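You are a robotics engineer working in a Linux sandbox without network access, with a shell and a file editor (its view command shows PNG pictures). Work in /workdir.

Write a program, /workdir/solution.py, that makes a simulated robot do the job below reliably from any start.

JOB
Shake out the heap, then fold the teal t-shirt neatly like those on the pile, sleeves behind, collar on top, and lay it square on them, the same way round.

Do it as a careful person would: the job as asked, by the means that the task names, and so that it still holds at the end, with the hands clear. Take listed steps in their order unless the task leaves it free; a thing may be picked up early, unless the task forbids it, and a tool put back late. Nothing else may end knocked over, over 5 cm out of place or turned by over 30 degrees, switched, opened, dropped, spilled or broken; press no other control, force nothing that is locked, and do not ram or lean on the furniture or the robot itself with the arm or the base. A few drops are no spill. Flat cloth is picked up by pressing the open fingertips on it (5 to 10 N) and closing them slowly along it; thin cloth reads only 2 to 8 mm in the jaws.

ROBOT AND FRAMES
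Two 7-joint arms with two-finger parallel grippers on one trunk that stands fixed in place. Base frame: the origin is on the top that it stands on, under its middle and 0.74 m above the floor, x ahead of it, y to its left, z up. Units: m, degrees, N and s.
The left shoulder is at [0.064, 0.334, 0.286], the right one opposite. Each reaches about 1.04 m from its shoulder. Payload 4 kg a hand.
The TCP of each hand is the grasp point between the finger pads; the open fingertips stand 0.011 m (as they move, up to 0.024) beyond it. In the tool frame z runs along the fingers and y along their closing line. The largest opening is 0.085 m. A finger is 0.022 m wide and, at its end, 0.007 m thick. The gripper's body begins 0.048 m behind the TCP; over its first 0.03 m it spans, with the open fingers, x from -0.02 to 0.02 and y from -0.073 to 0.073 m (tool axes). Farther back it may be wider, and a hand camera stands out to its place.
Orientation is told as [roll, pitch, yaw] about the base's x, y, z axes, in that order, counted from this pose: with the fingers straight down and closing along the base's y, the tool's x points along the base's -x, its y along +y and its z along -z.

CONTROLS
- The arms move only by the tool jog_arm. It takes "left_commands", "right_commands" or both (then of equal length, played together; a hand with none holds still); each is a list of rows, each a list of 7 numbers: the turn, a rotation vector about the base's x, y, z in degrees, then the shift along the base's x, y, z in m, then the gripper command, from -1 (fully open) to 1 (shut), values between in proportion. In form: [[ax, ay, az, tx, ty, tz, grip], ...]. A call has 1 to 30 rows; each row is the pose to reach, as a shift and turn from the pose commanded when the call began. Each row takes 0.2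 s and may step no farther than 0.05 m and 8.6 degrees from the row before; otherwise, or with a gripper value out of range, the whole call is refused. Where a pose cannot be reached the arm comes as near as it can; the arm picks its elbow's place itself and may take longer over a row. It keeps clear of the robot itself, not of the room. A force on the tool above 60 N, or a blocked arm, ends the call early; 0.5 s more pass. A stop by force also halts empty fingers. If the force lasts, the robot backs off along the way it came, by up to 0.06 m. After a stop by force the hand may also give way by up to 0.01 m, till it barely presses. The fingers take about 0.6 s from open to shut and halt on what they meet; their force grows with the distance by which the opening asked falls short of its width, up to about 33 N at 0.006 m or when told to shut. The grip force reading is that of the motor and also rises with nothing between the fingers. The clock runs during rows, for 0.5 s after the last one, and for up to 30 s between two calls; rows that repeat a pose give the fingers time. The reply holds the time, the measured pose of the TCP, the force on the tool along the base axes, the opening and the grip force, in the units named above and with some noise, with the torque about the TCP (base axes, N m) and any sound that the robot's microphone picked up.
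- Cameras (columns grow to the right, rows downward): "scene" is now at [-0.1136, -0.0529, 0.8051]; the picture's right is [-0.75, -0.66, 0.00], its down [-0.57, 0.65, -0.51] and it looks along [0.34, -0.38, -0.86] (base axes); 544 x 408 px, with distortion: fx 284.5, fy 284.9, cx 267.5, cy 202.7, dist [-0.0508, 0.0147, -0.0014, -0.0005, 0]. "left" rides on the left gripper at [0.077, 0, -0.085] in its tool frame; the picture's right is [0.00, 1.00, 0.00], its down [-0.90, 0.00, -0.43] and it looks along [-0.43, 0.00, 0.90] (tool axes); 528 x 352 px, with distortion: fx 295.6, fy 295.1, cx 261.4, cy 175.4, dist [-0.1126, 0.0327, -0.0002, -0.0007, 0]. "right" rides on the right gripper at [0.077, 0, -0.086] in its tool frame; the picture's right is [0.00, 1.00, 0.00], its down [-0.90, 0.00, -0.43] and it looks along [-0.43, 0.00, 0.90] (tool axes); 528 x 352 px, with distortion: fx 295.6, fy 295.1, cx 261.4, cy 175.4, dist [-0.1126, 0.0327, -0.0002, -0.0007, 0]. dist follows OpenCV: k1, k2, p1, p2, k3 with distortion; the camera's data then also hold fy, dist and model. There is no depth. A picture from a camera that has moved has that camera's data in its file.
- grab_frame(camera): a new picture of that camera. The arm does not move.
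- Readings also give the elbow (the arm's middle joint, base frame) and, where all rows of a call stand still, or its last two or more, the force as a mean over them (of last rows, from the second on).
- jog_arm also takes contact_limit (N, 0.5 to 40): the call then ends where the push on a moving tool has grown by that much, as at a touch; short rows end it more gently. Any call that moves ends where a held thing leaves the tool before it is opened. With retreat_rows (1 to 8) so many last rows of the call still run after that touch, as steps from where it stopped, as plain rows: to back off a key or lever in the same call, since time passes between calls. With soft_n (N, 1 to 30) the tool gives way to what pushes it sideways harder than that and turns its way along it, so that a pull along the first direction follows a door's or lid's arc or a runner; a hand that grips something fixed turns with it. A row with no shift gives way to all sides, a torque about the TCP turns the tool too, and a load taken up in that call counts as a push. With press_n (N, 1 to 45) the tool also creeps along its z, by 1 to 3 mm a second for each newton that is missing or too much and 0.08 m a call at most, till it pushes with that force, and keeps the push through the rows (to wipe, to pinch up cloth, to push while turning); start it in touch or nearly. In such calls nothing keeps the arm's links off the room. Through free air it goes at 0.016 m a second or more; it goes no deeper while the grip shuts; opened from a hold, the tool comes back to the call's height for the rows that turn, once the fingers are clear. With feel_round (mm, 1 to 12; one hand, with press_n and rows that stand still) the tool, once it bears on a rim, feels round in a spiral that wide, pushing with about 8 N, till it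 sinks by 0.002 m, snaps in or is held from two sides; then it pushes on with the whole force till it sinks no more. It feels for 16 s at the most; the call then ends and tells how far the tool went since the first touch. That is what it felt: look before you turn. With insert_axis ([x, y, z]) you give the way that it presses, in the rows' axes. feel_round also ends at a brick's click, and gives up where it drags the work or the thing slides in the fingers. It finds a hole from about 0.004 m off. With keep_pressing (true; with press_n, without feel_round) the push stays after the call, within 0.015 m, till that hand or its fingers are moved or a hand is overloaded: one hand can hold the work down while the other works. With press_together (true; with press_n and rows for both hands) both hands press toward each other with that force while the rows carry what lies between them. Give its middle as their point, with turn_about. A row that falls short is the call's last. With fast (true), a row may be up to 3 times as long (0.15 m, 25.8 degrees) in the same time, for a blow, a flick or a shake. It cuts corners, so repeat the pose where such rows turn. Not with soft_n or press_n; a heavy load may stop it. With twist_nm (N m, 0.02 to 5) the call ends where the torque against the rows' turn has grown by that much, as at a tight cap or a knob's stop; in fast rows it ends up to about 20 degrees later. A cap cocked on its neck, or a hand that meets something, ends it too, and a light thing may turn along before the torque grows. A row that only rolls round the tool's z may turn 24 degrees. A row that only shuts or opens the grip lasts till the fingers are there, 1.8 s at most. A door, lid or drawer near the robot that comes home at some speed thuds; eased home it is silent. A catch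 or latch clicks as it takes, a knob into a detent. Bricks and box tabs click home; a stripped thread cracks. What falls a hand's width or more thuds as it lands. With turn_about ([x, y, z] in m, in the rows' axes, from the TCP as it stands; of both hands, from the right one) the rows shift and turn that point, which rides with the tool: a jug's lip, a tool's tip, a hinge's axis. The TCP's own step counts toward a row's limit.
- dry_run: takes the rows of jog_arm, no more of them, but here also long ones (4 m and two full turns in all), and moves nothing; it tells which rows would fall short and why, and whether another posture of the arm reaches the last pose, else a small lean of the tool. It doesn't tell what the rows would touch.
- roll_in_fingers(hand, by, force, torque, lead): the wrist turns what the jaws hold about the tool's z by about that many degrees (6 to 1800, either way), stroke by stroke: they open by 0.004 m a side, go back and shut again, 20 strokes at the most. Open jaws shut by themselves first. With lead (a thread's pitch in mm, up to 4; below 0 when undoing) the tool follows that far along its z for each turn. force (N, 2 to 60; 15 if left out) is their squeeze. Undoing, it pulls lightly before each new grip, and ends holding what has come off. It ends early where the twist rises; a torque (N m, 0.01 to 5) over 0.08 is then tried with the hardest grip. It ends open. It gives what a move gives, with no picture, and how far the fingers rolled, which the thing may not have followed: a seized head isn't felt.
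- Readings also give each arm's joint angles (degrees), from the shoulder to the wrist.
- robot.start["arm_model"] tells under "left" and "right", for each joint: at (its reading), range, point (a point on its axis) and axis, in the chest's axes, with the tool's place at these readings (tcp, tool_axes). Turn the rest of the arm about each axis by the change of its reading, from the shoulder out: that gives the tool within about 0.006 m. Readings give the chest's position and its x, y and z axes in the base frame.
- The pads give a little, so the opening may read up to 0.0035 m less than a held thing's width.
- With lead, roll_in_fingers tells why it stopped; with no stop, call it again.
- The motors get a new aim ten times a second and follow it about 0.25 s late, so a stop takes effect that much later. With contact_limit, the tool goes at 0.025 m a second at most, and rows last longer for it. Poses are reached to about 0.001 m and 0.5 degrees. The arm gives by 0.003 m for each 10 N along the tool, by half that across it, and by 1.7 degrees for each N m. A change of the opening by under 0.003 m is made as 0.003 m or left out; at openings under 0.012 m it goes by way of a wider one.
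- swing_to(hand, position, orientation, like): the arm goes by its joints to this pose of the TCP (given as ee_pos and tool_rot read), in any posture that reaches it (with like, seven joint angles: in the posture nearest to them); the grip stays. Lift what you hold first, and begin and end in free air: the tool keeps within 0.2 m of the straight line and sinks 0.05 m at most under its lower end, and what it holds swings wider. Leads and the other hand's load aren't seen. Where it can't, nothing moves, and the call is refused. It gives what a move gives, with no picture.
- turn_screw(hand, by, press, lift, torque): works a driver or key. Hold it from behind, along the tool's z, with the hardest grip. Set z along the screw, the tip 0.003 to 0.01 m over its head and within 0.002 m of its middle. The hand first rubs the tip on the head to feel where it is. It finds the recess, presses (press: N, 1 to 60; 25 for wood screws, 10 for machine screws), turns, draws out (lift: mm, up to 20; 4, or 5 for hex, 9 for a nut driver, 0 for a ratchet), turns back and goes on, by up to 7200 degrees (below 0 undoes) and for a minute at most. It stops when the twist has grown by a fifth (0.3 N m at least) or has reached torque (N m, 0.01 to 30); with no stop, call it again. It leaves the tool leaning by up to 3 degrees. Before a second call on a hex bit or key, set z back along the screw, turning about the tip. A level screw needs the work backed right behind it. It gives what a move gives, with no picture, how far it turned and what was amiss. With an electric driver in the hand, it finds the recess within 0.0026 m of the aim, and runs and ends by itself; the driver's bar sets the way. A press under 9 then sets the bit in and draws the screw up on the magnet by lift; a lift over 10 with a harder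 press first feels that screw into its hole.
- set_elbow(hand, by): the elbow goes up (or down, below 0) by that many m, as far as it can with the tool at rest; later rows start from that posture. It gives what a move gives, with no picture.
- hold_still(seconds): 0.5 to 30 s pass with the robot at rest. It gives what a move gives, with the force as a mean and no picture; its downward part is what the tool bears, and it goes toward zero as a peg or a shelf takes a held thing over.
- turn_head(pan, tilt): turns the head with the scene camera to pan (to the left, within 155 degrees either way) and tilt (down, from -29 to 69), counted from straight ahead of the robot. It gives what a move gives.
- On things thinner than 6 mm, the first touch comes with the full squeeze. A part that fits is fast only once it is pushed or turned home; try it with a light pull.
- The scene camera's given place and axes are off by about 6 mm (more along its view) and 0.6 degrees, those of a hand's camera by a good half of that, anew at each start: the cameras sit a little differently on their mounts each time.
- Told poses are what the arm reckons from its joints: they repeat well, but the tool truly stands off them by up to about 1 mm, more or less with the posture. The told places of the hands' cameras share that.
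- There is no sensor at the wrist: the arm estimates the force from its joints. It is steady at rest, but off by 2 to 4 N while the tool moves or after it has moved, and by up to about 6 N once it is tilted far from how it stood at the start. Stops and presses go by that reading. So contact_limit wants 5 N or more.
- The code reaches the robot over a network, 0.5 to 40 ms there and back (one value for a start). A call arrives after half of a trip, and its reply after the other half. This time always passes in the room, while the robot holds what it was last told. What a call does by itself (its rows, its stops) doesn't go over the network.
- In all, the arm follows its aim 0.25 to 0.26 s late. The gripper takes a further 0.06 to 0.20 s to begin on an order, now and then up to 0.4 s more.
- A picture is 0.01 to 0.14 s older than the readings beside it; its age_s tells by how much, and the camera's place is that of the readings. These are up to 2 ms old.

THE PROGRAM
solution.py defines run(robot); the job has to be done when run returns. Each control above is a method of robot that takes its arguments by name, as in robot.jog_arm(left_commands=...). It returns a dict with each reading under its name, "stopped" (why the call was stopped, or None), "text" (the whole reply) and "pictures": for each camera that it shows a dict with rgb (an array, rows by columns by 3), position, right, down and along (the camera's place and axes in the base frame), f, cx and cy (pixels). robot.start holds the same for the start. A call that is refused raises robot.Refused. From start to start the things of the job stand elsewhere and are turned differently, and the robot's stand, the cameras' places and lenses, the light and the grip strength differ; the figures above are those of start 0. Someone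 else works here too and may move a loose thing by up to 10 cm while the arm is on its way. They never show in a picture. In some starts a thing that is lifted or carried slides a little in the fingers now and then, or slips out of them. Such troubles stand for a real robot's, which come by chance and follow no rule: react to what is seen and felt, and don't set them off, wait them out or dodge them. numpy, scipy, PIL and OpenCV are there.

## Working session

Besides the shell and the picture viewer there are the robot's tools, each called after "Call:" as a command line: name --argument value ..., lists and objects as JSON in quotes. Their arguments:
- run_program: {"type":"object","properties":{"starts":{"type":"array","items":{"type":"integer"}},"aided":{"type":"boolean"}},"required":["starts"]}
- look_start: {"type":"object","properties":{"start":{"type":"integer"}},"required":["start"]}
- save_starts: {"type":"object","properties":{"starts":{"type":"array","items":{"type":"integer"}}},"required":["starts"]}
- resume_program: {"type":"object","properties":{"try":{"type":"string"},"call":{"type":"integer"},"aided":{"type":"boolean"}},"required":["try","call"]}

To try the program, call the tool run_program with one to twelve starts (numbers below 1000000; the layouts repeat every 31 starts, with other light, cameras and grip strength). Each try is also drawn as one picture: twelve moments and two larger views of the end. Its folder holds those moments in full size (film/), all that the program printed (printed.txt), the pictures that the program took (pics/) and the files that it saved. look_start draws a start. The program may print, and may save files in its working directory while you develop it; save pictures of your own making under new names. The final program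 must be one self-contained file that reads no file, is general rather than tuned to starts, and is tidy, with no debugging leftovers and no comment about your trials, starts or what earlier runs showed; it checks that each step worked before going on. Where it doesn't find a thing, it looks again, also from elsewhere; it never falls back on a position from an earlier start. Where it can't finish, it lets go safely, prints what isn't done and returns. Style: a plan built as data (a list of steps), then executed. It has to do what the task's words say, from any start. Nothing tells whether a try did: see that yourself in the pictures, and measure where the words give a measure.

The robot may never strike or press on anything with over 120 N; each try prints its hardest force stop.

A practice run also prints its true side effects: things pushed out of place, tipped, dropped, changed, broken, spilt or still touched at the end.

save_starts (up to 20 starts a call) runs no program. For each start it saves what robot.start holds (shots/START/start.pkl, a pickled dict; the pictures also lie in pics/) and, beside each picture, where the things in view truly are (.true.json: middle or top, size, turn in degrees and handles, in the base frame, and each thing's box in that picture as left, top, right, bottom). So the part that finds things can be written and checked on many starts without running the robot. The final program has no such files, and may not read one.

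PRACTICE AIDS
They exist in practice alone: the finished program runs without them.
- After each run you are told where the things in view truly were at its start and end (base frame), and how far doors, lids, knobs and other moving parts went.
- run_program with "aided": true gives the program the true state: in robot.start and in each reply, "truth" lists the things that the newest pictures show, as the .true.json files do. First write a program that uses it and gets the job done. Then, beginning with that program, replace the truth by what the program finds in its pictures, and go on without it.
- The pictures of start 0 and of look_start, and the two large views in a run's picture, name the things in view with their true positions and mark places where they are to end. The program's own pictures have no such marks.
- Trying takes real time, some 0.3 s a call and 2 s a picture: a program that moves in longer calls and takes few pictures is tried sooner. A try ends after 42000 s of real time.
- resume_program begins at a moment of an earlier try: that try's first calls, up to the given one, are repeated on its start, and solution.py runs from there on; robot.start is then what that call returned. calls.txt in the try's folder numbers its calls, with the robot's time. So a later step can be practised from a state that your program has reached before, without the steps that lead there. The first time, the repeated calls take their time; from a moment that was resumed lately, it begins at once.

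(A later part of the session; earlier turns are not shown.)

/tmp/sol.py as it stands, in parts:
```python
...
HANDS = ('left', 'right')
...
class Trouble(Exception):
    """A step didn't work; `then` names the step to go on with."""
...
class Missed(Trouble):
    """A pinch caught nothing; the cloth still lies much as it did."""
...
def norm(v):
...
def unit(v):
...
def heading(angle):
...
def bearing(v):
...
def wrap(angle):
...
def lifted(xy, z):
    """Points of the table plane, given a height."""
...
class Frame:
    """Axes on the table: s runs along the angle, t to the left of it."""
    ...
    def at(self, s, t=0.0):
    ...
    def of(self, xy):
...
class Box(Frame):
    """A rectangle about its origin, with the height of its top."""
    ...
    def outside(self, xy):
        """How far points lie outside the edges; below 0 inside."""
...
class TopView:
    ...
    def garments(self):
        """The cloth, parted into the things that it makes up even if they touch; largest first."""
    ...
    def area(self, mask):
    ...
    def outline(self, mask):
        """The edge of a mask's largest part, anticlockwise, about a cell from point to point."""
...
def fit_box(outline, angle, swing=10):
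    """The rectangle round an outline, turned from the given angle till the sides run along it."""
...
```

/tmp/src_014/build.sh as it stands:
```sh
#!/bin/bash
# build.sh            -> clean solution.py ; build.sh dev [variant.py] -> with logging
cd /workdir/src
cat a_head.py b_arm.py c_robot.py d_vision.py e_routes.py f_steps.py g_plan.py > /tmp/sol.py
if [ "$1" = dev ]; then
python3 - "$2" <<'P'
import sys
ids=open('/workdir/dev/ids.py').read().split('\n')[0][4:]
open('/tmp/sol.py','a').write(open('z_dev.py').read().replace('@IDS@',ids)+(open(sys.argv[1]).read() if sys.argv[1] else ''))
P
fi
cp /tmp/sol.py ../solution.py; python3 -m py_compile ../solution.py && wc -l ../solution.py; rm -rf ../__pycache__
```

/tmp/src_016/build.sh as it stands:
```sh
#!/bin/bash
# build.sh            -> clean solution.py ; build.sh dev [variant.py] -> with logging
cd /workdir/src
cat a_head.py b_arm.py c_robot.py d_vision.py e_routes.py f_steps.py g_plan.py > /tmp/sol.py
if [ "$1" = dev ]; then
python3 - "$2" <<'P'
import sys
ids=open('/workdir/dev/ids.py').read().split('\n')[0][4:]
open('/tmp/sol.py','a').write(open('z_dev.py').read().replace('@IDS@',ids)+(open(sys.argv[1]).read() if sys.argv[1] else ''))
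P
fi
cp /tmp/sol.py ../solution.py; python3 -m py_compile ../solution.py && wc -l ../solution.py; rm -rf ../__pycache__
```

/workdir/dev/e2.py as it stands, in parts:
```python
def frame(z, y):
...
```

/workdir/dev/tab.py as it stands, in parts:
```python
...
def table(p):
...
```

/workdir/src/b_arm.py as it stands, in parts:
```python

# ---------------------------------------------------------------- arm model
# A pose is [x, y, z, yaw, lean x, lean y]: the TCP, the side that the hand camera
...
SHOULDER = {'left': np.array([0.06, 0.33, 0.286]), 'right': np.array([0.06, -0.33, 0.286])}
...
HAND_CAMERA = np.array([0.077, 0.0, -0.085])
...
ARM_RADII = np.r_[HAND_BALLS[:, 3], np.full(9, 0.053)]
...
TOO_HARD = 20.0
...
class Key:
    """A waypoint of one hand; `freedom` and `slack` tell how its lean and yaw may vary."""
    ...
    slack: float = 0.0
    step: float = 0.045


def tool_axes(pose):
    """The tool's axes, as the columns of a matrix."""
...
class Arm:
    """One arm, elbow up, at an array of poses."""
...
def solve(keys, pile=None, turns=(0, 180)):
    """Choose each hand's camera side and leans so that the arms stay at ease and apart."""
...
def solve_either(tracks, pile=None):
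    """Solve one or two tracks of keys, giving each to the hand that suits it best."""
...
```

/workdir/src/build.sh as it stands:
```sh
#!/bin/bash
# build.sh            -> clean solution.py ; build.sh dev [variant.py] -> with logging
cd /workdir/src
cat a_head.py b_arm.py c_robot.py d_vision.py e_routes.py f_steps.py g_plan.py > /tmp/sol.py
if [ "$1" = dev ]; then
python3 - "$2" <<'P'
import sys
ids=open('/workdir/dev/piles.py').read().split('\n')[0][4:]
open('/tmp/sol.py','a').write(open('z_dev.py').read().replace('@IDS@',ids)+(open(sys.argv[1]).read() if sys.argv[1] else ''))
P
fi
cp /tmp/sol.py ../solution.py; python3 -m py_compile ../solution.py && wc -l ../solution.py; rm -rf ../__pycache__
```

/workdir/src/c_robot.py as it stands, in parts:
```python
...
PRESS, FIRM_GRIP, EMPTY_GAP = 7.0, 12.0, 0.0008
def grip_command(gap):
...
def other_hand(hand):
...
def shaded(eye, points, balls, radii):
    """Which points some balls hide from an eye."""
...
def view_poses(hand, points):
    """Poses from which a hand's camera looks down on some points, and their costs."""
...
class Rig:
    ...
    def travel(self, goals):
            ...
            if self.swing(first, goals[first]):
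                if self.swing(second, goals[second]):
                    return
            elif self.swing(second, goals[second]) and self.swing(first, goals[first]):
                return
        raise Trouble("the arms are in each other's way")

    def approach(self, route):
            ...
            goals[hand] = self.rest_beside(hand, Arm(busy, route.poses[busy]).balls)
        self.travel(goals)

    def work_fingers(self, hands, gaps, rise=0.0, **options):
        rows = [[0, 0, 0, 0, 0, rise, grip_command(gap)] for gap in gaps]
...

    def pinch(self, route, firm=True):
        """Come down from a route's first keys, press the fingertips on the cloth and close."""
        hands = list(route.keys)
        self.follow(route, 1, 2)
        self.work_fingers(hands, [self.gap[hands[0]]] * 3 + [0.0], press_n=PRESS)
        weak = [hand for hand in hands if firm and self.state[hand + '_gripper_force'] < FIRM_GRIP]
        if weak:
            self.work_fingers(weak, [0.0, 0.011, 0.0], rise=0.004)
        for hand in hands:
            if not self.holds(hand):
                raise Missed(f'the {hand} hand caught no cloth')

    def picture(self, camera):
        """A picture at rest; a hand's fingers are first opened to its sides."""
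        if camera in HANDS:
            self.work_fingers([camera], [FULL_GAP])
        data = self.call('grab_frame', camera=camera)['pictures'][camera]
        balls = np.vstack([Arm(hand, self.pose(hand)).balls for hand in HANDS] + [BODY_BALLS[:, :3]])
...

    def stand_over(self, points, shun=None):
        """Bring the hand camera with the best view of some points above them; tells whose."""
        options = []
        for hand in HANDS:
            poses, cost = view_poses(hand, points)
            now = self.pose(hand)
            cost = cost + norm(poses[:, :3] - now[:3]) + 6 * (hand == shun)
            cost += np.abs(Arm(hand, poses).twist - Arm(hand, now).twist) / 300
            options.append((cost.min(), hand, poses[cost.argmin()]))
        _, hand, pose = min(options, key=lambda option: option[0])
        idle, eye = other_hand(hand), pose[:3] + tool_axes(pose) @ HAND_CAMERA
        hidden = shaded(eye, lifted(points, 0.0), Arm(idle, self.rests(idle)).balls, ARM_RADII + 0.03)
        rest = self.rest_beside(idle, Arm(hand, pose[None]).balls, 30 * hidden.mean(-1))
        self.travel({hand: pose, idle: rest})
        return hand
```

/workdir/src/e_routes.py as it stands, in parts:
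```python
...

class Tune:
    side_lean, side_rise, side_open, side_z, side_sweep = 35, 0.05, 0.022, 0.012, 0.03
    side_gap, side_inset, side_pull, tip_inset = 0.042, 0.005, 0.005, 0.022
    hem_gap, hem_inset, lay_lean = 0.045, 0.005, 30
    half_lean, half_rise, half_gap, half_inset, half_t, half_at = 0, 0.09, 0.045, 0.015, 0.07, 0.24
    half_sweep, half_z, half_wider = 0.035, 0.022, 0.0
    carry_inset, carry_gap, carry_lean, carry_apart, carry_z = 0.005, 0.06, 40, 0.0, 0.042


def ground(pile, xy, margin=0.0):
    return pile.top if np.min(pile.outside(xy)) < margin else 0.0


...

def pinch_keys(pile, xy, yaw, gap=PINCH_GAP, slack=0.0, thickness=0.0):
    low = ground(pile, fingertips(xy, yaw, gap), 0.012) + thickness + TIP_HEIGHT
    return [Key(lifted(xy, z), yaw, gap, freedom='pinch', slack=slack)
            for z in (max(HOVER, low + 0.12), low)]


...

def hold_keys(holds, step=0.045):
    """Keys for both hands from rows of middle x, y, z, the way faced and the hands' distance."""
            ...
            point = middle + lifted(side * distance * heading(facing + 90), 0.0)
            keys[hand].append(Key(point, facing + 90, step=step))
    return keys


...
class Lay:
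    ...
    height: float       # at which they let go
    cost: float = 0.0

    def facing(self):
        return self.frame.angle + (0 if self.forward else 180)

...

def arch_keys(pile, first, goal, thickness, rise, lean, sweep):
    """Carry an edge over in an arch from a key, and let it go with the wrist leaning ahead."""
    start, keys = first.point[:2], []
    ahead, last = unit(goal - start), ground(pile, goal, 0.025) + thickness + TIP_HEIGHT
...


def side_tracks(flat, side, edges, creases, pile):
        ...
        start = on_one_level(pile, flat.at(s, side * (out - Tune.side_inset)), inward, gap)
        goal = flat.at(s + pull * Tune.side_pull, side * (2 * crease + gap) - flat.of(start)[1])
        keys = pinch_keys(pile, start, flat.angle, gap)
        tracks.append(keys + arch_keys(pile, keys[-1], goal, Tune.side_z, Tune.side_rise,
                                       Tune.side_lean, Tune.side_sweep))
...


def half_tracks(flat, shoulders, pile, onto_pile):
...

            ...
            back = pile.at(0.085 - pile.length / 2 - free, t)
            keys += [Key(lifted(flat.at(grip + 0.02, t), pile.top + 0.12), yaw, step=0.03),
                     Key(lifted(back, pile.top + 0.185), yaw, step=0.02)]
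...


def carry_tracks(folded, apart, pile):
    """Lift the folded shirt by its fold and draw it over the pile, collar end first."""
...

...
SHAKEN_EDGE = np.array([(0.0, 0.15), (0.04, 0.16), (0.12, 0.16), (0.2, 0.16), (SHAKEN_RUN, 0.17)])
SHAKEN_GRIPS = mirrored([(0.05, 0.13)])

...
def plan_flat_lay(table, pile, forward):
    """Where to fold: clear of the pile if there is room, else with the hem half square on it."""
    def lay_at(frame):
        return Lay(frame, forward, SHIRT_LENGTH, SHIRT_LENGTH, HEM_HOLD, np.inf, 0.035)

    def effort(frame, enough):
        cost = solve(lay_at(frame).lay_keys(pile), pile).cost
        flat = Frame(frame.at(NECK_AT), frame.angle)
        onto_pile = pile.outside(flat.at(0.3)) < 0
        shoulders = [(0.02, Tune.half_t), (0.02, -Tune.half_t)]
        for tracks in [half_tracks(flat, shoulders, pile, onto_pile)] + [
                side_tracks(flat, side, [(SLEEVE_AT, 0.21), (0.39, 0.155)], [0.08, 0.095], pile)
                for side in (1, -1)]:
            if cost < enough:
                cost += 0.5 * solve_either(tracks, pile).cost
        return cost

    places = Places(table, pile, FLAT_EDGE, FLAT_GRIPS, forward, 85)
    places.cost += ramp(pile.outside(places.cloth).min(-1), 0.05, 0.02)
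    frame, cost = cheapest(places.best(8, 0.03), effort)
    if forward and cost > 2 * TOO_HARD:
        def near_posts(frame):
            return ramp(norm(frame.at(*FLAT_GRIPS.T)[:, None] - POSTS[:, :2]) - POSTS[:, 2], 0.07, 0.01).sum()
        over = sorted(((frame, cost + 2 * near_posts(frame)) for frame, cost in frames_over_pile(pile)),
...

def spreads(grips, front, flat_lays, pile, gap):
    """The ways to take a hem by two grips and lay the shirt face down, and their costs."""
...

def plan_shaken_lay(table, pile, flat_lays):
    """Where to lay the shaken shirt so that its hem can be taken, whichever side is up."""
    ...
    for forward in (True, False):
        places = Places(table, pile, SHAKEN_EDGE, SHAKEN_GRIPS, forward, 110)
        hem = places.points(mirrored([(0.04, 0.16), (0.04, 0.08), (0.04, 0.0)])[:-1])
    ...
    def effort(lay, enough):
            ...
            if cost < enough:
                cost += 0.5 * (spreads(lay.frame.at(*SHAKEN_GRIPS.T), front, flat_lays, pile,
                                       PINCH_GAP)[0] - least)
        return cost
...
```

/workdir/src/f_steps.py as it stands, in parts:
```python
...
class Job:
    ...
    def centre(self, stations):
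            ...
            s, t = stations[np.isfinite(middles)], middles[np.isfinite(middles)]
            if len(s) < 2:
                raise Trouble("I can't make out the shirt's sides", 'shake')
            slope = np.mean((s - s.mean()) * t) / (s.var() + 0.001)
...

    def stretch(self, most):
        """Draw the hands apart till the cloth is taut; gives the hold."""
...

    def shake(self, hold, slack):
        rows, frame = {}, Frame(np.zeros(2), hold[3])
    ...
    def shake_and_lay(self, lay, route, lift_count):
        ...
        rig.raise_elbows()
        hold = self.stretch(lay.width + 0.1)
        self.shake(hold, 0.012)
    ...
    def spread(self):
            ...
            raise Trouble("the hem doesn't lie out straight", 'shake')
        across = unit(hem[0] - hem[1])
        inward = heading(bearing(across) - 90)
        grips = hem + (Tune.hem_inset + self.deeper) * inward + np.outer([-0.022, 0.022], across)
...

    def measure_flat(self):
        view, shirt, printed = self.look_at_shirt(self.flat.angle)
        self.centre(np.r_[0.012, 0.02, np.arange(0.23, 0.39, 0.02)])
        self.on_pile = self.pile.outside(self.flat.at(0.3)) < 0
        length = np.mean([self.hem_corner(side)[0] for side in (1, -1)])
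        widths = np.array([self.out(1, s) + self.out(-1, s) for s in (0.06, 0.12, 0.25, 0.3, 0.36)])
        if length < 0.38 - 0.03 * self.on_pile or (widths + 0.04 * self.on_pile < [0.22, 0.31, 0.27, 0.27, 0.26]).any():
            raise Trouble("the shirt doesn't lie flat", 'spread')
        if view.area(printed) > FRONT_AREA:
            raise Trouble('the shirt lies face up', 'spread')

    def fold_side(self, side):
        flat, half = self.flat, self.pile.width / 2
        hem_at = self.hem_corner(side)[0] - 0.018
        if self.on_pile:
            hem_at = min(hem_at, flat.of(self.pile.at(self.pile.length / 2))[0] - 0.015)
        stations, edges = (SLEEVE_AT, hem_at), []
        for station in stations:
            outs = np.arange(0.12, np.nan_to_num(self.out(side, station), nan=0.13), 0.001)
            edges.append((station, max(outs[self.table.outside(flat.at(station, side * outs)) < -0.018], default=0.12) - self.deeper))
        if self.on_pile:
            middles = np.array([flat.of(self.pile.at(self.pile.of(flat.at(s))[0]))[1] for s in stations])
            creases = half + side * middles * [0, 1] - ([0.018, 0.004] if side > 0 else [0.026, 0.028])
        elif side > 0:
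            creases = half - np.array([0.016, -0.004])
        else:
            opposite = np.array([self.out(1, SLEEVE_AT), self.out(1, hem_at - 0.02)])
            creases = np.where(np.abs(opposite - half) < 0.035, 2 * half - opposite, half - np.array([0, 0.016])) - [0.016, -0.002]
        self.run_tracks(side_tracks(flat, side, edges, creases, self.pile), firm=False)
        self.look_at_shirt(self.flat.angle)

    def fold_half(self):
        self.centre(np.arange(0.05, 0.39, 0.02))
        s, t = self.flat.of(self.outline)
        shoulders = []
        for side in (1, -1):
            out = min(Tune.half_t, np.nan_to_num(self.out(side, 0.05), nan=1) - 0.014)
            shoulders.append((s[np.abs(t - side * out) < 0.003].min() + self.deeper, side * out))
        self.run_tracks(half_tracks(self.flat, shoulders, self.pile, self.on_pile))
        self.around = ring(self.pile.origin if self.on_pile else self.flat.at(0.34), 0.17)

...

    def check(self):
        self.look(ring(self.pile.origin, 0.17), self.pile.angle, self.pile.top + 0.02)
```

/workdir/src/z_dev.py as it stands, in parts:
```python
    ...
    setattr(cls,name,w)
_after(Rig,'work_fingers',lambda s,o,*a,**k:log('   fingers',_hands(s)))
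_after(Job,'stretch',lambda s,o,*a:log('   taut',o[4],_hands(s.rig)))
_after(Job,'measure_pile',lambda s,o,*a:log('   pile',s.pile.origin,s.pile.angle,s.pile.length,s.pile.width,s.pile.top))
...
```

```bash
cd /workdir && cp -r src /tmp/src_017 && cd src && python3 - <<'E'
import re
def sub(f,a,b,n=1):
    s=open(f).read(); assert s.count(a)>=1,(f,a); open(f,'w').write(s.replace(a,b) if n==0 else s.replace(a,b,n))
def between(f,a,b,new):
    s=open(f).read(); i=s.index(a); j=s.index(b,i); open(f,'w').write(s[:i]+new+s[j:])
sub('b_arm.py',"    step: float = 0.045\n","    step: float = 0.045\n    slide: np.ndarray = field(default_factory=lambda: np.zeros(2))     # while the fingers shut\n")
between('c_robot.py','    def pinch(self','    def picture(self','''    def pinch(self, route, firm=True):
        """Come down from a route's first keys, press the fingertips on the cloth and close."""
        self.follow(route, 1, 2)
        commands = {}
        for hand, keys in route.keys.items():
            shut = [[0, 0, 0, *keys[1].slide.tolist(), 0, 1]] * (2 if keys[1].slide.any() else 1)
            commands[hand + '_commands'] = [[0] * 6 + [grip_command(keys[1].gap)]] * 3 + shut
            self.gap[hand] = 0.0
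        self.call('jog_arm', **commands, press_n=PRESS)
        weak = [hand for hand in route.keys if firm and self.state[hand + '_gripper_force'] < FIRM_GRIP]
        if weak:
            self.work_fingers(weak, [0.0, 0.011, 0.0], rise=0.004)
        for hand in route.keys:
            if not self.holds(hand):
                raise Missed(f'the {hand} hand caught no cloth')

''')
between('c_robot.py','    def stand_over(self','        return hand\n','''    def stand_over(self, points, shun=None):
        """Bring the hand camera with the best view of some points above them; tells whose."""
        options = []
        for hand in HANDS:
            poses, cost = view_poses(hand, points)
            now = self.pose(hand)
            cost = cost + norm(poses[:, :3] - now[:3]) + 6 * (hand == shun)
            cost += np.abs(Arm(hand, poses).twist - Arm(hand, now).twist) / 300
            best = poses[cost.argmin()]
            unlike = np.where(np.abs(wrap(poses[:, 3] - best[3])) > 50, cost, np.inf)
            options += [(cost.min(), hand, best), (unlike.min() + 2, hand, poses[unlike.argmin()])]
        for _, hand, pose in sorted(options, key=lambda option: option[0]):
            idle, eye = other_hand(hand), pose[:3] + tool_axes(pose) @ HAND_CAMERA
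            hidden = shaded(eye, lifted(points, 0.0), Arm(idle, self.rests(idle)).balls, ARM_RADII + 0.03)
            rest = self.rest_beside(idle, Arm(hand, pose[None]).balls, 30 * hidden.mean(-1))
            if self.travel({hand: pose, idle: rest}):
                return hand
        raise Trouble("neither hand gets over the cloth to look at it")
@@''')
sub('c_robot.py','@@        return hand\n','')
sub('c_robot.py','''                if self.swing(second, goals[second]):
                    return
            elif self.swing(second, goals[second]) and self.swing(first, goals[first]):
                return
        raise Trouble("the arms are in each other's way")
''','''                if self.swing(second, goals[second]):
                    return True
            elif self.swing(second, goals[second]) and self.swing(first, goals[first]):
                return True
        return False
''')
sub('c_robot.py','''        self.travel(goals)

    def work''','''        if not self.travel(goals):
            raise Trouble("the arms are in each other's way")

    def work''')
# routes
between('e_routes.py','class Tune:','def ground(','''class Tune:
    side_lean, side_rise, side_open, side_z, side_sweep = 35, 0.05, 0.022, 0.012, 0.03
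    side_gap, side_inset, side_pull, tip_inset, side_slide = 0.042, 0.005, 0.005, 0.022, 0.0
    hem_gap, hem_inset, lay_lean, hem_crease, sleeve_crease = 0.045, 0.005, 30, -0.006, -0.012
    half_lean, half_rise, half_gap, half_inset, half_t, half_at = 0, 0.09, 0.045, 0.014, 0.067, 0.24
    half_sweep, half_z, half_wider = 0.035, 0.022, 0.003
    carry_sides, carry_inset, carry_gap, carry_lean, carry_back, carry_z = False, 0.03, 0.06, 20, 0.062, 0.045
    tuck_turn, tuck_slide, tuck_to, tuck_lean, tuck_back, tuck_inset, tuck_gap = 90, 1.0, 0.023, 30, 0.01, 0.005, 0.042


''')
sub('e_routes.py','''def pinch_keys(pile, xy, yaw, gap=PINCH_GAP, slack=0.0, thickness=0.0):
    low = ground(pile, fingertips(xy, yaw, gap), 0.012) + thickness + TIP_HEIGHT
    return [Key(lifted(xy, z), yaw, gap, freedom='pinch', slack=slack)
''','''def pinch_keys(pile, xy, yaw, gap=PINCH_GAP, slack=0.0, thickness=0.0, slide=(0.0, 0.0)):
    low = ground(pile, fingertips(xy, yaw, gap), 0.012) + thickness + TIP_HEIGHT
    return [Key(lifted(xy, z), yaw, gap, freedom='pinch', slack=slack, slide=np.array(slide))
''')
sub('e_routes.py','''def hold_keys(holds, step=0.045):''','''def hold_keys(holds, step=0.045, turn=0):''')
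sub('e_routes.py','''Key(point, facing + 90, step=step)''','''Key(point, facing + 90 + turn, step=step)''')
between('e_routes.py','    cost: float = 0.0\n\n    def facing','def arch_keys(','''    tucked: bool = False    # whether the hands fold their corners in before they let go
    cost: float = 0.0

    def facing(self):
        return self.frame.angle + (0 if self.forward else 180)

    def turn(self):
        return Tune.tuck_turn * self.tucked

    def lift_keys(self, grips, pile, gap, slack):
        """Pinch two points (the left hand's first) and raise the shirt by them till it hangs."""
        line = grips[0] - grips[1]
        slide = unit(line) * gap / 2 * Tune.tuck_slide * bool(self.turn())
        apart = norm(line) - gap * bool(self.turn())
        raised = np.array([*np.mean(grips, 0), 0.15, bearing(line) - 90, apart])
        hang = [*self.frame.at(0.13), self.drop + 0.045, self.facing(), apart]
        pinches = {hand: pinch_keys(pile, xy, bearing(line) + self.turn(), gap, slack, slide=side * slide)
                   for hand, xy, side in zip(HANDS, grips, (-1, 1))}
        rising = {hand: [replace(track[0], slack=0.7 * slack)]
                  for hand, track in hold_keys([raised], turn=self.turn()).items()}
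        return joined(pinches, rising, hold_keys(blend(raised, hang), turn=self.turn()))

    def lay_keys(self, pile, near=0.0):
        facing = near + wrap(self.facing() - near)
        holds = [[*self.frame.at(0.0), self.drop + 0.04, facing, self.width]]
        for share in (0, 0.25, 0.5, 0.77, 1):
            height = (self.drop + 0.01) * (1 - share) + self.height * share ** 3
            width = self.width - max(self.width - self.narrowed, 0) * share ** 3
            holds.append([*self.frame.at(share * self.run), height, facing, width])
        keys = hold_keys(holds, 0.04, self.turn())
        ahead = heading(self.frame.angle) * (self.turn() == 0)
        for track in keys.values():
            for key in track:
                key.point[2] = max(key.point[2], ground(pile, key.point[:2], 0.03) + 0.035)
            track[-2].lean, track[-1].lean = 0.5 * Tune.lay_lean * ahead, Tune.lay_lean * ahead
            if not self.tucked:
                track += release_keys(track[-1], 0.03, 0.025 * ahead)
        return self.with_tucks(keys, pile) if self.tucked else keys

    def with_tucks(self, keys, pile):
        """Add keys that fold the held corners over onto the pile, one hand after the other."""
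        for hand in HANDS:
            track, waiting = keys[hand], keys[other_hand(hand)]
            held = track[-1]
            side = np.sign(self.frame.of(held.point[:2])[1])
            outward = side * heading(self.frame.angle + 90)
            goal = self.frame.at(self.run - Tune.tuck_back, side * Tune.tuck_to)
            fold = arch_keys(pile, held, goal, Tune.side_z, 0.04, Tune.tuck_lean * bool(self.turn()), Tune.side_sweep * bool(self.turn()))
            if self.turn():
                track += fold + [replace(fold[-1], point=held.point + [0, 0, 0.14], lean=15 * outward)]
                waiting += [replace(waiting[-1], lean=-15 * outward)] * (len(fold) + 1)
            else:
                for key, share in zip(fold, (0.2, 0.5, 0.8, 1, 1, 1, 1, 1)):
                    key.lean = held.lean * 0.7 + share * 20 * outward
                fold[-1].point = fold[-1].point + lifted(0.05 * outward, 0.0)
                track += fold
        return keys

    def route(self, grips, pile, gap, slack):
        """The whole way from the pinch to letting go, and how many of its keys are the lift."""
        lift = self.lift_keys(grips, pile, gap, slack)
        keys = joined(lift, self.lay_keys(pile, lift['left'][-1].yaw - 90 - self.turn()))
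        return solve(keys, pile), len(lift['left'])


''')
between('e_routes.py','        goal = flat.at(s + pull','        tracks.append(keys + arch_keys(pile, keys[-1], goal, Tune.side_z','''        slide = Tune.side_slide * gap / 2
        goal = flat.at(s + pull * Tune.side_pull, side * (2 * crease + gap - slide) - flat.of(start)[1])
        keys = pinch_keys(pile, start, flat.angle, gap, slide=slide * inward)
''')
sub('e_routes.py','start, keys = first.point[:2], []','start, keys = first.point[:2] + first.slide, []')
between('e_routes.py','def carry_tracks(','# ------------------------------------------------------','''def carry_tracks(folded, pile):
    """Lift the folded shirt by its open end, through all layers, and lay it on the pile fold first."""
    gap, fold = Tune.carry_gap, -folded.length / 2
    if Tune.carry_sides:
        grip, out, turn = folded.length / 2 - Tune.carry_back, folded.width / 2 - Tune.carry_inset, 90
        held, apart = grip, 2 * out - gap
    else:
        grip, out, turn = folded.length / 2 - 0.012 - Tune.carry_inset, 0.066, 0
        held, apart = grip - gap / 2, 2 * out + 0.004
    hang = held - fold
    top = hang + pile.top + 0.07
    holds = [np.array([*folded.at(fold + share * hang), z, folded.angle, apart])
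             for share, z in ((0.85, 0.55 * hang), (0.35, hang + 0.01), (0.25, top))]
    holds += blend(holds[-1], [*pile.at(fold + 0.008), top, pile.angle, apart])
    for share, up in ((0.04, 1.0), (0.35, 0.86), (0.72, 0.55), (0.95, 0.2), (1.0, 0.0)):
        z = pile.top + Tune.carry_z + up * (hang - 0.03)
        holds.append([*pile.at(fold + share * (hang + 0.008)), z, holds[-1][3], apart])
    tracks, ahead = [], heading(pile.angle)
    for track, side in zip(hold_keys(holds, 0.03, turn).values(), (1, -1)):
        slide = -side * gap / 2 * heading(folded.angle + 90) * Tune.carry_sides
        keys = pinch_keys(pile, folded.at(grip, side * out), folded.angle + 90 + turn, gap, thickness=0.012, slide=slide)
        away = 0.015 * side * heading(pile.angle + 90) if Tune.carry_sides else 0.03 * ahead
        for key, share in zip(track[-3:], (0.4, 0.8, 1)):
            key.lean = share * Tune.carry_lean * unit(away)
        tracks.append(keys + track + release_keys(track[-1], 0.03, away))
    return tracks


''')
between('e_routes.py','    def lay_at(frame):','    places = Places(table, pile, FLAT_EDGE','''    def lay_at(frame):
        over = bool(pile.outside(frame.at(0.33)) < 0)
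        return Lay(frame, forward, SHIRT_LENGTH, SHIRT_LENGTH, HEM_HOLD - 0.015 * over,
                   np.inf, 0.035 + over * (pile.top + 0.005), over)

    def effort(frame, enough):
        lay = lay_at(frame)
        cost = solve(lay.lay_keys(pile), pile).cost
        flat = Frame(frame.at(NECK_AT), frame.angle)
        shoulders = [(0.02, Tune.half_t), (0.02, -Tune.half_t)]
        edges = [(SLEEVE_AT, 0.21), (0.39, 0.155)][:2 - lay.tucked]
        later = [half_tracks(flat, shoulders, pile, lay.tucked)]
        later += [side_tracks(flat, side, edges, [0.08, 0.09], pile) for side in (1, -1)]
        if not lay.tucked:
            later.append(carry_tracks(Box(flat.at(0.34), flat.angle, pile.length, pile.width), pile))
        for tracks in later:
            if cost < enough:
                cost += 0.5 * min(solve_either(tracks, pile).cost, 10 * TOO_HARD)
        return cost

''')
between('e_routes.py','def spreads(','def plan_shaken_lay(','''def hem_grips(hem, lay, deeper):
    """Where to pinch a hem, given its left and right corner as seen from the shirt's outside."""
    across = unit(hem[0] - hem[1])
    inward = heading(bearing(across) - 90)
    back, aside = (0.018, Tune.tuck_inset + deeper) if lay.turn() else (Tune.hem_inset + deeper, 0.022)
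    return hem + back * inward + np.outer([-aside, aside], across)


def spreads(hem, front, flat_lays, pile, deeper=0.0):
    """The ways to take a hem by its corners and lay the shirt face down, and their costs."""
    options, homes = [], np.array([SHOULDER[hand][:2] for hand in HANDS])
    for order in sorted((slice(None), slice(None, None, -1)), key=lambda order: (norm(hem[order] - homes) ** 2).sum()):
        lay = flat_lays[bool(heading(bearing(hem[order][0] - hem[order][1]) - 90) @ front > 0)]
        if lay and lay.cost < min([option[0] for option in options] + [8 * TOO_HARD]):
            gap = Tune.tuck_gap if lay.turn() else Tune.hem_gap
            route, count = lay.route(hem_grips(hem, lay, deeper)[order], pile, gap, 20)
            options.append((route.cost + lay.cost, lay, route, count))
    return min(options, key=lambda option: option[0], default=(np.inf, None, None, 0))


''')
sub('e_routes.py','''(spreads(lay.frame.at(*SHAKEN_GRIPS.T), front, flat_lays, pile,
                                       PINCH_GAP)[0] - least)''','''(spreads(lay.frame.at(*SHAKEN_HEM.T), front, flat_lays, pile)[0] - least)''')
sub('e_routes.py','SHAKEN_GRIPS = mirrored([(0.05, 0.13)])','SHAKEN_HEM = mirrored([(0.042, 0.152)])')
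sub('e_routes.py','SHAKEN_EDGE, SHAKEN_GRIPS,','SHAKEN_EDGE, SHAKEN_HEM,')
# steps
between('f_steps.py','    def stretch(self','    def shake(self','''    def stretch(self, lay):
        """Draw the hands apart till the cloth is taut; gives the hold."""
        for attempt in range(4):
            hold = self.hold()
            wider = hold_keys([[*hold[:4], lay.width + 0.1]], turn=lay.turn())
            self.rig.play(self.rig.rows(self.route_on(wider), 1), contact_limit=STRETCH_FORCE)
            if not all(self.rig.holds(hand) for hand in HANDS):
                raise Trouble('the shirt slipped out as it was drawn taut')
            if self.hold()[4] > 0.93 * lay.width or attempt and self.hold()[4] < hold[4] + 0.012:
                break
        return self.hold()

''')
sub('f_steps.py','hold = self.stretch(lay.width + 0.1)','hold = self.stretch(lay)')
between('f_steps.py','        across = unit(hem[0] - hem[1])\n','    def measure_flat','''        inward = heading(bearing(hem[0] - hem[1]) - 90)
        front = inward if view.area(printed) > FRONT_AREA else -inward
        _, lay, route, count = spreads(hem, front, self.flat_lays, self.pile, self.deeper)
        self.shake_and_lay(lay, route, count)
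        self.flat, self.laid = lay.frame, Frame(lay.frame.at(lay.run), lay.frame.angle + 180)
        self.on_pile = lay.tucked

''')
between('f_steps.py','    def measure_flat','    def check(self)','''    def measure_flat(self):
        view, shirt, printed = self.look_at_shirt(self.flat.angle)
        self.centre(np.r_[0.012, 0.02, 0.028, np.arange(0.23, 0.39, 0.02)[:0 if self.on_pile else None]])
        widths = np.array([self.out(1, s) + self.out(-1, s) for s in (0.06, 0.12, 0.25, 0.3, 0.36)])
        if self.on_pile:
            length, least = self.flat.of(self.laid.origin)[0] + 0.02, [0.18, 0.27, 0, 0, 0]
        else:
            length, least = np.mean([self.hem_corner(side)[0] for side in (1, -1)]), [0.22, 0.31, 0.27, 0.27, 0.26]
        if length < 0.38 or (widths < least).any():
            raise Trouble("the shirt doesn't lie flat", 'spread')
        if view.area(printed) > FRONT_AREA:
            raise Trouble('the shirt lies face up', 'spread')

    def fold_side(self, side):
        flat, half = self.flat, self.pile.width / 2
        stations, edges = [SLEEVE_AT] + ([] if self.on_pile else [self.hem_corner(side)[0] - 0.018]), []
        for station in stations:
            outs = np.arange(0.12, np.nan_to_num(self.out(side, station), nan=0.13), 0.001)
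            edges.append((station, max(outs[self.table.outside(flat.at(station, side * outs)) < -0.018], default=0.12) - self.deeper))
        creases = half + np.array([Tune.sleeve_crease, Tune.hem_crease][:len(stations)])
        if side < 0:
            opposite = np.array([self.out(1, min(station, stations[-1] - 0.02 * (not self.on_pile))) for station in stations])
            shift = opposite - (half + np.array([-0.001, -0.004][:len(stations)]))
            creases -= np.where(np.abs(shift) < 0.035, shift, 0.012 * (1 - Tune.side_slide))
        self.run_tracks(side_tracks(flat, side, edges, creases, self.pile), firm=False)
        self.look_at_shirt(self.flat.angle)

    def fold_half(self):
        self.centre(np.arange(0.05, 0.15 if self.on_pile else 0.39, 0.02))
        s, t = self.flat.of(self.outline)
        shoulders = []
        for side in (1, -1):
            out = min(Tune.half_t, np.nan_to_num(self.out(side, 0.05), nan=1) - 0.014)
            shoulders.append((s[np.abs(t - side * out) < 0.003].min() + self.deeper / 2, side * out))
        self.run_tracks(half_tracks(self.flat, shoulders, self.pile, self.on_pile))
        self.around = ring(self.pile.origin if self.on_pile else self.flat.at(0.34), 0.17)

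    def lay_on_pile(self):
        if self.on_pile:
            return
        view, shirt, _ = self.look_at_shirt(self.flat.angle, 0.018)
        whole = min(view.garments(), key=lambda part: norm(view.xy[part].mean(0) - self.flat.at(0.34)))
        self.run_tracks(carry_tracks(fit_box(view.outline(whole), self.flat.angle), self.pile))

''')
sub('f_steps.py','''            if len(s) < 2:
''','''            if self.on_pile:
                s, t = np.c_[np.array([s, t]), np.tile(self.flat.of(self.laid.origin), (2, 1)).T]
            if len(s) < 2:
''')
sub('z_dev.py',"_after(Job,'stretch'","_after(Rig,'pinch',lambda s,o,*a,**k:log('   pinched',_hands(s)))\n_after(Job,'stretch'")
sub('z_dev.py',"_after(Rig,'work_fingers',lambda s,o,*a,**k:log('   fingers',_hands(s)))","_after(Rig,'work_fingers',lambda s,o,h,g,**k:len(g)>1 and log('   regrip',_hands(s)))")
E
cat > v6.py <<'E'
_A=dict(tuck_turn=0,tuck_to=0.032)
_V={1:dict(side_slide=1.0),
    2:dict(tuck_slide=0.0,tuck_inset=0.012,side_slide=1.0,tuck_to=0.015),
    4:dict(tuck_lean=15,tuck_to=0.012,tuck_back=0.02,side_pull=0.02),
    6:dict(tuck_lean=45,tuck_back=0.0,side_slide=1.0,sleeve_crease=-0.02),
    16:dict(tuck_to=0.03,side_slide=1.0,side_pull=0.02),
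    18:dict(_A,side_slide=1.0),
    21:dict(_A,tuck_back=0.025,sleeve_crease=-0.02),
    26:dict(side_slide=1.0,tuck_to=0.018),
    5:dict(carry_inset=0.03,carry_gap=0.06),
    13:dict(carry_inset=0.025,carry_gap=0.08,half_at=0.235,side_slide=1.0),
    20:dict(carry_sides=True,carry_gap=0.045,carry_inset=0.01,side_slide=1.0),
    17:dict(carry_sides=True,carry_gap=0.05,carry_inset=0.016,carry_back=0.07)}
def variant(s):
    d=_V.get(s,{})
    for k,x in d.items(): setattr(Tune,k,x)
    log('variant',s,d)
E
./build.sh dev v6.py && OMP_NUM_THREADS=1 OPENBLAS_NUM_THREADS=1 timeout 570 python3 t_mock.py 1 2 4 6 16 18 21 26 5 13 20 17
```

```text
1590 ../solution.py
1 t 249.7 routes 8.1 21.3 0.0 0.2 12.5
2 t 250.3 routes 4.9 22.6 0.0 0.0 11.2
4 t 245.5 routes 3.1 19.1 0.0 0.0 13.8 
      MOCK strain l,r,crowd ([0.0, 0.5, 5.7], 3, 5, 'spread', 'span 0.27 bend 25 twist -12 rad 0.27 body 0.052 own 0.131 low 0.059')
6 t 250.9 routes 10.8 21.3 0.0 0.8 11.3
16 t 266.0 routes 12.2 21.7 0.0 0.2 11.3 
      MOCK strain l,r,crowd ([0.0, 6.2, 0.8], 3, 5, 'spread', 'span 0.26 bend 8 twist -30 rad 0.25 body 0.054 own 0.149 low 0.062')
18 t 240.7 routes 15.5 15.0 0.0 0.0 11.5
21 t 226.8 routes 11.8 17.0 0.0 0.0 15.1 
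      MOCK strain l,r,crowd ([0.1, 7.8, 0.9], 3, 5, 'half', 'span 0.35 bend 29 twist -22 rad 0.34 body 0.009 own 0.218 low 0.097')
26 t 261.9 routes 11.9 24.8 0.0 0.0 16.9
5 t 276.2 routes 4.1 8.0 0.6 1.1 10.3 18.4
13 t 287.9 routes 4.9 8.1 0.7 1.2 9.5 17.5
20 t 279.9 routes 2.5 8.9 0.1 0.4 11.8 16.4 
      MOCK strain l,r,crowd ([0.1, 0.0, 38.6], 3, 5, 'stack', 'span 0.29 bend 17 twist -68 rad 0.28 body 0.034 own 0.168 low 0.074') 
      MOCK strain l,r,crowd ([0.1, 0.0, 36.2], 0, 28, 'stack', 'span 0.29 bend 17 twist -70 rad 0.28 body 0.039 own 0.165 low 0.078')
17 t 283.8 routes 1.1 8.2 0.4 1.1 7.6 16.5 
      MOCK strain l,r,crowd ([0.0, 0.0, 38.7], 3, 5, 'stack', 'span 0.38 bend 20 twist -28 rad 0.37 body 0.052 own 0.272 low 0.074') 
      MOCK strain l,r,crowd ([0.0, 0.0, 33.8], 0, 25, 'stack', 'span 0.37 bend 18 twist -27 rad 0.36 body 0.053 own 0.268 low 0.078')
```

```bash
cd /workdir/src && python3 - <<'E'
def sub(f,a,b,n=1):
    s=open(f).read(); assert s.count(a)>=1,(f,a); open(f,'w').write(s.replace(a,b) if n==0 else s.replace(a,b,n))
sub('e_routes.py','''    return [Key(lifted(xy, z), yaw, gap, freedom='pinch', slack=slack, slide=np.array(slide))
''','''    return [Key(lifted(xy + slide, z), yaw, gap, freedom='pinch', slack=slack, slide=np.array(slide))
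''')
sub('e_routes.py','first.point[:2] + first.slide, []','first.point[:2], []')
sub('c_robot.py','''        self.follow(route, 1, 2)
        commands = {}
''','''        rows, commands = self.rows(route, 1, 2), {}
        for hand, track in rows.items():
            track[:, :2] -= np.linspace(0, 1, len(track) + 2)[2:, None] ** 0.5 * route.keys[hand][1].slide
        self.arrive(rows)
''')
sub('e_routes.py','''        keys += [Key(lifted(flat''','''        keys += [Key(lifted(flat''')
E
./build.sh dev v6.py && export OMP_NUM_THREADS=1 OPENBLAS_NUM_THREADS=1 && KEYS=on python3 t_mock.py 1 18 > /dev/null; for s in 1 18; do sed -n '/STEP spread/,/STEP measure/p' /tmp/mock/$s/log.txt | grep 'MOCK key' | tail -$((s==1?50:30)) | cut -c25-80 | uniq | column -c 170; done; KEYS=stack python3 t_mock.py 20 5 > /dev/null; for s in 20 5; do grep 'MOCK key' /tmp/mock/$s/log.txt | cut -c25-80 | column -c 170;  grep 'MOCK strain' /tmp/mock/$s/log.txt; done
```

```text
1592 ../solution.py
 252.4    29    MOCK strain l,r,crowd ([21.1, 0.0, 0.0], 3, 4, 'stack', 'span 0.25 bend 25 twist -105 rad 0.25 body 0.053 own 0.136 low 0.069')
 253.7    29    MOCK strain l,r,crowd ([21.1, 0.0, 0.0], 0, 5, 'stack', 'span 0.25 bend 25 twist -105 rad 0.25 body 0.053 own 0.136 low 0.069')bash: column: command not found
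bash: column: command not found
bash: column: command not found
bash: column: command not found
```

```bash
cd /workdir/src && export OMP_NUM_THREADS=1 OPENBLAS_NUM_THREADS=1; for s in 1 18; do sed -n '/STEP spread/,/STEP measure/p' /tmp/mock/$s/log.txt | grep 'MOCK key' | tail -$((s==1?52:32)) | cut -c25-72 | uniq | paste - - - ; echo; done;  for s in 20 5; do grep 'MOCK key' /tmp/mock/$s/log.txt | cut -c25-72 | paste - - -; echo; done
```

```text
 r [0.12, -0.04, 0.48] [133.0, 7.0, -8.0] 0.0 sp	 r [0.07, -0.09, 0.48] [133.0, 0.0, 0.0] 0.2 spa	 l [0.32, 0.14, 0.48] [-47.0, 0.0, 0.0] 0.1 span
 l [0.23, 0.24, 0.47] [-47.0, 0.0, 0.0] 0.5 span	 l [0.23, 0.24, 0.44] [-47.0, 0.0, 0.0] 0.3 span	 l [0.3, 0.16, 0.33] [-47.0, 0.0, 0.0] 0.0 span 
 l [0.38, 0.08, 0.23] [-47.0, 0.0, 0.0] 0.0 span	 l [0.46, -0.0, 0.14] [-47.0, 0.0, 0.0] 0.0 span	 l [0.52, -0.07, 0.08] [-47.0, 0.0, 0.0] 0.0 spa
 l [0.52, -0.08, 0.1] [-47.0, -2.0, -1.0] 0.0 sp	 l [0.49, -0.1, 0.12] [-47.0, -7.0, -6.0] 0.0 sp	 l [0.47, -0.12, 0.12] [-47.0, -13.0, -10.0] 0.0
 l [0.45, -0.14, 0.11] [-47.0, -19.0, -15.0] 0.0	 l [0.43, -0.15, 0.08] [-47.0, -23.0, -8.0] 0.0 	 l [0.4, -0.17, 0.08] [-47.0, -23.0, -8.0] 0.0 s
 l [0.4, -0.17, 0.22] [-47.0, -23.0, -8.0] 0.0 s	 l [0.52, -0.07, 0.22] [-47.0, 11.0, 21.0] 0.0 s	 r [0.11, -0.05, 0.48] [133.0, 6.0, -6.0] 0.0 sp
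 r [0.02, 0.04, 0.47] [133.0, 7.0, -8.0] 0.0 spa	 r [0.02, 0.04, 0.44] [133.0, 7.0, -8.0] 0.0 spa	 r [0.09, -0.03, 0.33] [133.0, 11.0, -0.0] 0.0 s
 r [0.17, -0.11, 0.23] [133.0, 11.0, -0.0] 0.0 s	 r [0.25, -0.2, 0.14] [133.0, 11.0, -0.0] 0.0 sp	 r [0.31, -0.27, 0.08] [133.0, 22.0, -1.0] 0.1 s
 r [0.31, -0.27, 0.08] [133.0, 11.0, -11.0] 0.3 	 r [0.31, -0.27, 0.08] [133.0, 4.0, -26.0] 1.0 s	 r [0.32, -0.26, 0.1] [133.0, 9.0, -6.0] 0.1 spa
 r [0.34, -0.24, 0.12] [133.0, 14.0, -1.0] 0.0 s	 r [0.36, -0.22, 0.12] [133.0, 11.0, 1.0] 0.0 sp	 r [0.38, -0.2, 0.11] [133.0, 9.0, 11.0] 0.0 spa
 r [0.39, -0.18, 0.08] [133.0, 4.0, 7.0] 0.0 spa	 r [0.41, -0.16, 0.08] [133.0, 4.0, 7.0] 0.0 spa	 r [0.41, -0.16, 0.22] [133.0, 12.0, 15.0] 0.0 s
 r [0.31, -0.27, 0.22] [133.0, -3.0, -3.0] 0.0 s		

 r [0.14, -0.03, 0.48] [43.0, -0.0, -11.0] 0.0 s	 r [0.1, -0.07, 0.48] [43.0, 0.0, 0.0] 0.1 span 	 l [0.34, 0.16, 0.48] [-137.0, 0.0, 0.0] 0.1 spa
 l [0.26, 0.25, 0.47] [-137.0, 0.0, 0.0] 0.3 spa	 l [0.26, 0.25, 0.44] [-137.0, 0.0, 0.0] 0.1 spa	 l [0.33, 0.17, 0.33] [-137.0, 0.0, 0.0] 0.0 spa
 l [0.4, 0.1, 0.23] [-137.0, 0.0, 0.0] 0.0 span 	 l [0.48, 0.01, 0.14] [-137.0, 3.0, -3.0] 0.0 sp	 l [0.55, -0.06, 0.08] [-137.0, 5.0, -6.0] 0.1 s
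 l [0.54, -0.07, 0.1] [-137.0, 2.0, 3.0] 0.0 spa	 l [0.52, -0.08, 0.12] [-137.0, 7.0, 8.0] 0.0 sp	 l [0.5, -0.1, 0.12] [-137.0, 11.0, 12.0] 0.0 sp
 l [0.48, -0.12, 0.11] [-137.0, 14.0, 14.0] 0.0 	 l [0.46, -0.13, 0.08] [-137.0, 14.0, 14.0] 0.0 	 l [0.5, -0.1, 0.22] [-137.0, 14.0, 14.0] 0.0 sp
 r [0.13, -0.04, 0.48] [43.0, -0.0, -8.0] 0.0 sp	 r [0.04, 0.05, 0.47] [43.0, 0.0, 0.0] 0.1 span 	 r [0.04, 0.05, 0.44] [43.0, 0.0, 0.0] 0.0 span 
 r [0.12, -0.02, 0.33] [43.0, 0.0, 0.0] 0.0 span	 r [0.19, -0.1, 0.23] [43.0, 0.0, 0.0] 0.0 span 	 r [0.27, -0.19, 0.14] [43.0, 10.0, -11.0] 0.0 s
 r [0.34, -0.26, 0.08] [43.0, 20.0, -33.0] 0.0 s	 r [0.34, -0.25, 0.1] [43.0, 11.0, -29.0] 0.0 sp	 r [0.36, -0.24, 0.12] [43.0, 7.0, -33.0] 0.0 sp
 r [0.38, -0.21, 0.12] [43.0, 2.0, -48.0] 0.0 sp	 r [0.4, -0.19, 0.11] [43.0, 8.0, -63.0] 0.0 spa	 r [0.41, -0.18, 0.08] [43.0, 8.0, -63.0] 0.2 sp
 r [0.38, -0.21, 0.22] [43.0, -1.0, -51.0] 0.0 s		

 r [0.24, -0.01, 0.17] [44.0, -4.0, -4.0] 0.0 sp	 r [0.24, -0.01, 0.04] [44.0, -4.0, -4.0] 0.0 sp	 r [0.27, -0.0, 0.1] [44.0, -0.0, -11.0] 0.0 spa
 r [0.34, 0.04, 0.18] [44.0, -0.0, -11.0] 0.0 sp	 r [0.36, 0.05, 0.28] [44.0, -0.0, -11.0] 0.0 sp	 r [0.42, -0.03, 0.28] [79.0, 6.0, -9.0] 0.0 spa
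 r [0.47, -0.11, 0.28] [114.0, 10.0, -4.0] 0.0 s	 r [0.47, -0.11, 0.23] [114.0, 10.0, -4.0] 0.0 s	 r [0.47, -0.16, 0.21] [114.0, 10.0, -4.0] 0.0 s
 r [0.48, -0.23, 0.16] [114.0, 18.0, -3.0] 0.0 s	 r [0.49, -0.27, 0.11] [114.0, 16.0, 2.0] 0.0 sp	 r [0.49, -0.28, 0.08] [114.0, 20.0, 3.0] 0.0 sp
 r [0.49, -0.28, 0.08] [114.0, 20.0, 3.0] 0.0 sp	 r [0.51, -0.28, 0.08] [114.0, 20.0, 3.0] 0.0 sp	 r [0.51, -0.28, 0.22] [114.0, 20.0, 3.0] 0.0 sp
 l [0.19, 0.09, 0.17] [224.0, 17.0, 17.0] 0.0 sp	 l [0.19, 0.09, 0.04] [224.0, 17.0, 17.0] 0.7 sp	 l [0.21, 0.1, 0.1] [224.0, 16.0, 15.0] 0.0 span
 l [0.29, 0.15, 0.18] [224.0, 1.0, 22.0] 0.0 spa	 l [0.3, 0.15, 0.28] [224.0, 1.0, 22.0] 0.0 span	 l [0.32, 0.02, 0.28] [259.0, -12.0, 18.0] 0.0 s
 l [0.35, -0.13, 0.28] [294.0, -20.0, 8.0] 0.0 s	 l [0.35, -0.12, 0.23] [294.0, -20.0, 8.0] 0.0 s	 l [0.36, -0.18, 0.21] [294.0, -20.0, 8.0] 0.0 s
 l [0.37, -0.25, 0.16] [294.0, -17.0, 19.0] 0.0 	 l [0.37, -0.29, 0.11] [294.0, -30.0, 30.0] 0.0 	 l [0.37, -0.3, 0.08] [294.0, -34.0, 29.0] 0.0 s
 l [0.37, -0.3, 0.08] [294.0, -34.0, 29.0] 0.0 s	 l [0.36, -0.3, 0.08] [294.0, -34.0, 29.0] 0.0 s	 l [0.36, -0.3, 0.22] [294.0, -16.0, 32.0] 0.0 s

 r [0.25, -0.01, 0.17] [-70.0, 6.0, -17.0] 0.0 s	 r [0.25, -0.01, 0.04] [-70.0, 8.0, -23.0] 0.0 s	 r [0.31, 0.0, 0.09] [-70.0, 12.0, -33.0] 0.0 sp
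 r [0.38, 0.03, 0.18] [-70.0, 12.0, -33.0] 0.0 s	 r [0.4, 0.04, 0.28] [-70.0, 12.0, -33.0] 0.0 sp	 r [0.54, -0.05, 0.28] [-35.0, 4.0, -22.0] 0.0 s
 r [0.66, -0.13, 0.28] [0.0, 0.0, -22.0] 0.0 spa	 r [0.66, -0.13, 0.22] [0.0, 0.0, -22.0] 0.0 spa	 r [0.66, -0.18, 0.2] [0.0, 0.0, -22.0] 0.0 span
 r [0.66, -0.24, 0.16] [0.0, 0.0, -19.0] 0.0 spa	 r [0.66, -0.28, 0.11] [0.0, 0.0, -27.0] 0.0 spa	 r [0.66, -0.29, 0.08] [0.0, 0.0, -31.0] 0.0 spa
 r [0.66, -0.29, 0.08] [0.0, 0.0, -31.0] 0.0 spa	 r [0.66, -0.32, 0.08] [0.0, 0.0, -31.0] 0.0 spa	 r [0.66, -0.32, 0.22] [0.0, -8.0, -28.0] 0.0 sp
 l [0.21, 0.11, 0.17] [-55.0, -3.0, 5.0] 0.0 spa	 l [0.21, 0.11, 0.04] [-55.0, 0.0, 0.0] 0.5 span	 l [0.26, 0.13, 0.09] [-55.0, 0.0, 0.0] 0.0 span
 l [0.34, 0.16, 0.18] [-55.0, -11.0, 2.0] 0.0 sp	 l [0.35, 0.16, 0.28] [-55.0, -11.0, 2.0] 0.0 sp	 l [0.43, 0.03, 0.28] [-20.0, -21.0, 7.0] 0.0 sp
 l [0.53, -0.13, 0.28] [15.0, -19.0, 11.0] 0.0 s	 l [0.53, -0.13, 0.22] [15.0, -19.0, 11.0] 0.0 s	 l [0.53, -0.18, 0.2] [15.0, -19.0, 11.0] 0.0 sp
 l [0.53, -0.24, 0.16] [15.0, -25.0, 17.0] 0.0 s	 l [0.53, -0.28, 0.11] [15.0, -25.0, 9.0] 0.0 sp	 l [0.53, -0.29, 0.08] [15.0, -25.0, 5.0] 0.4 sp
 l [0.53, -0.29, 0.08] [15.0, -25.0, 5.0] 0.4 sp	 l [0.53, -0.32, 0.08] [15.0, -35.0, 15.0] 0.0 s	 l [0.53, -0.32, 0.22] [15.0, -35.0, 15.0] 0.0 s
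```

```bash
cd /workdir/src && sed -i 's/    18:dict(_A,side_slide=1.0),/    18:dict(tuck_gap=0.034,tuck_to=0.02,side_slide=1.0,side_rise=0.07),/' v6.py && ./build.sh dev v6.py
```

```text
1592 ../solution.py
```

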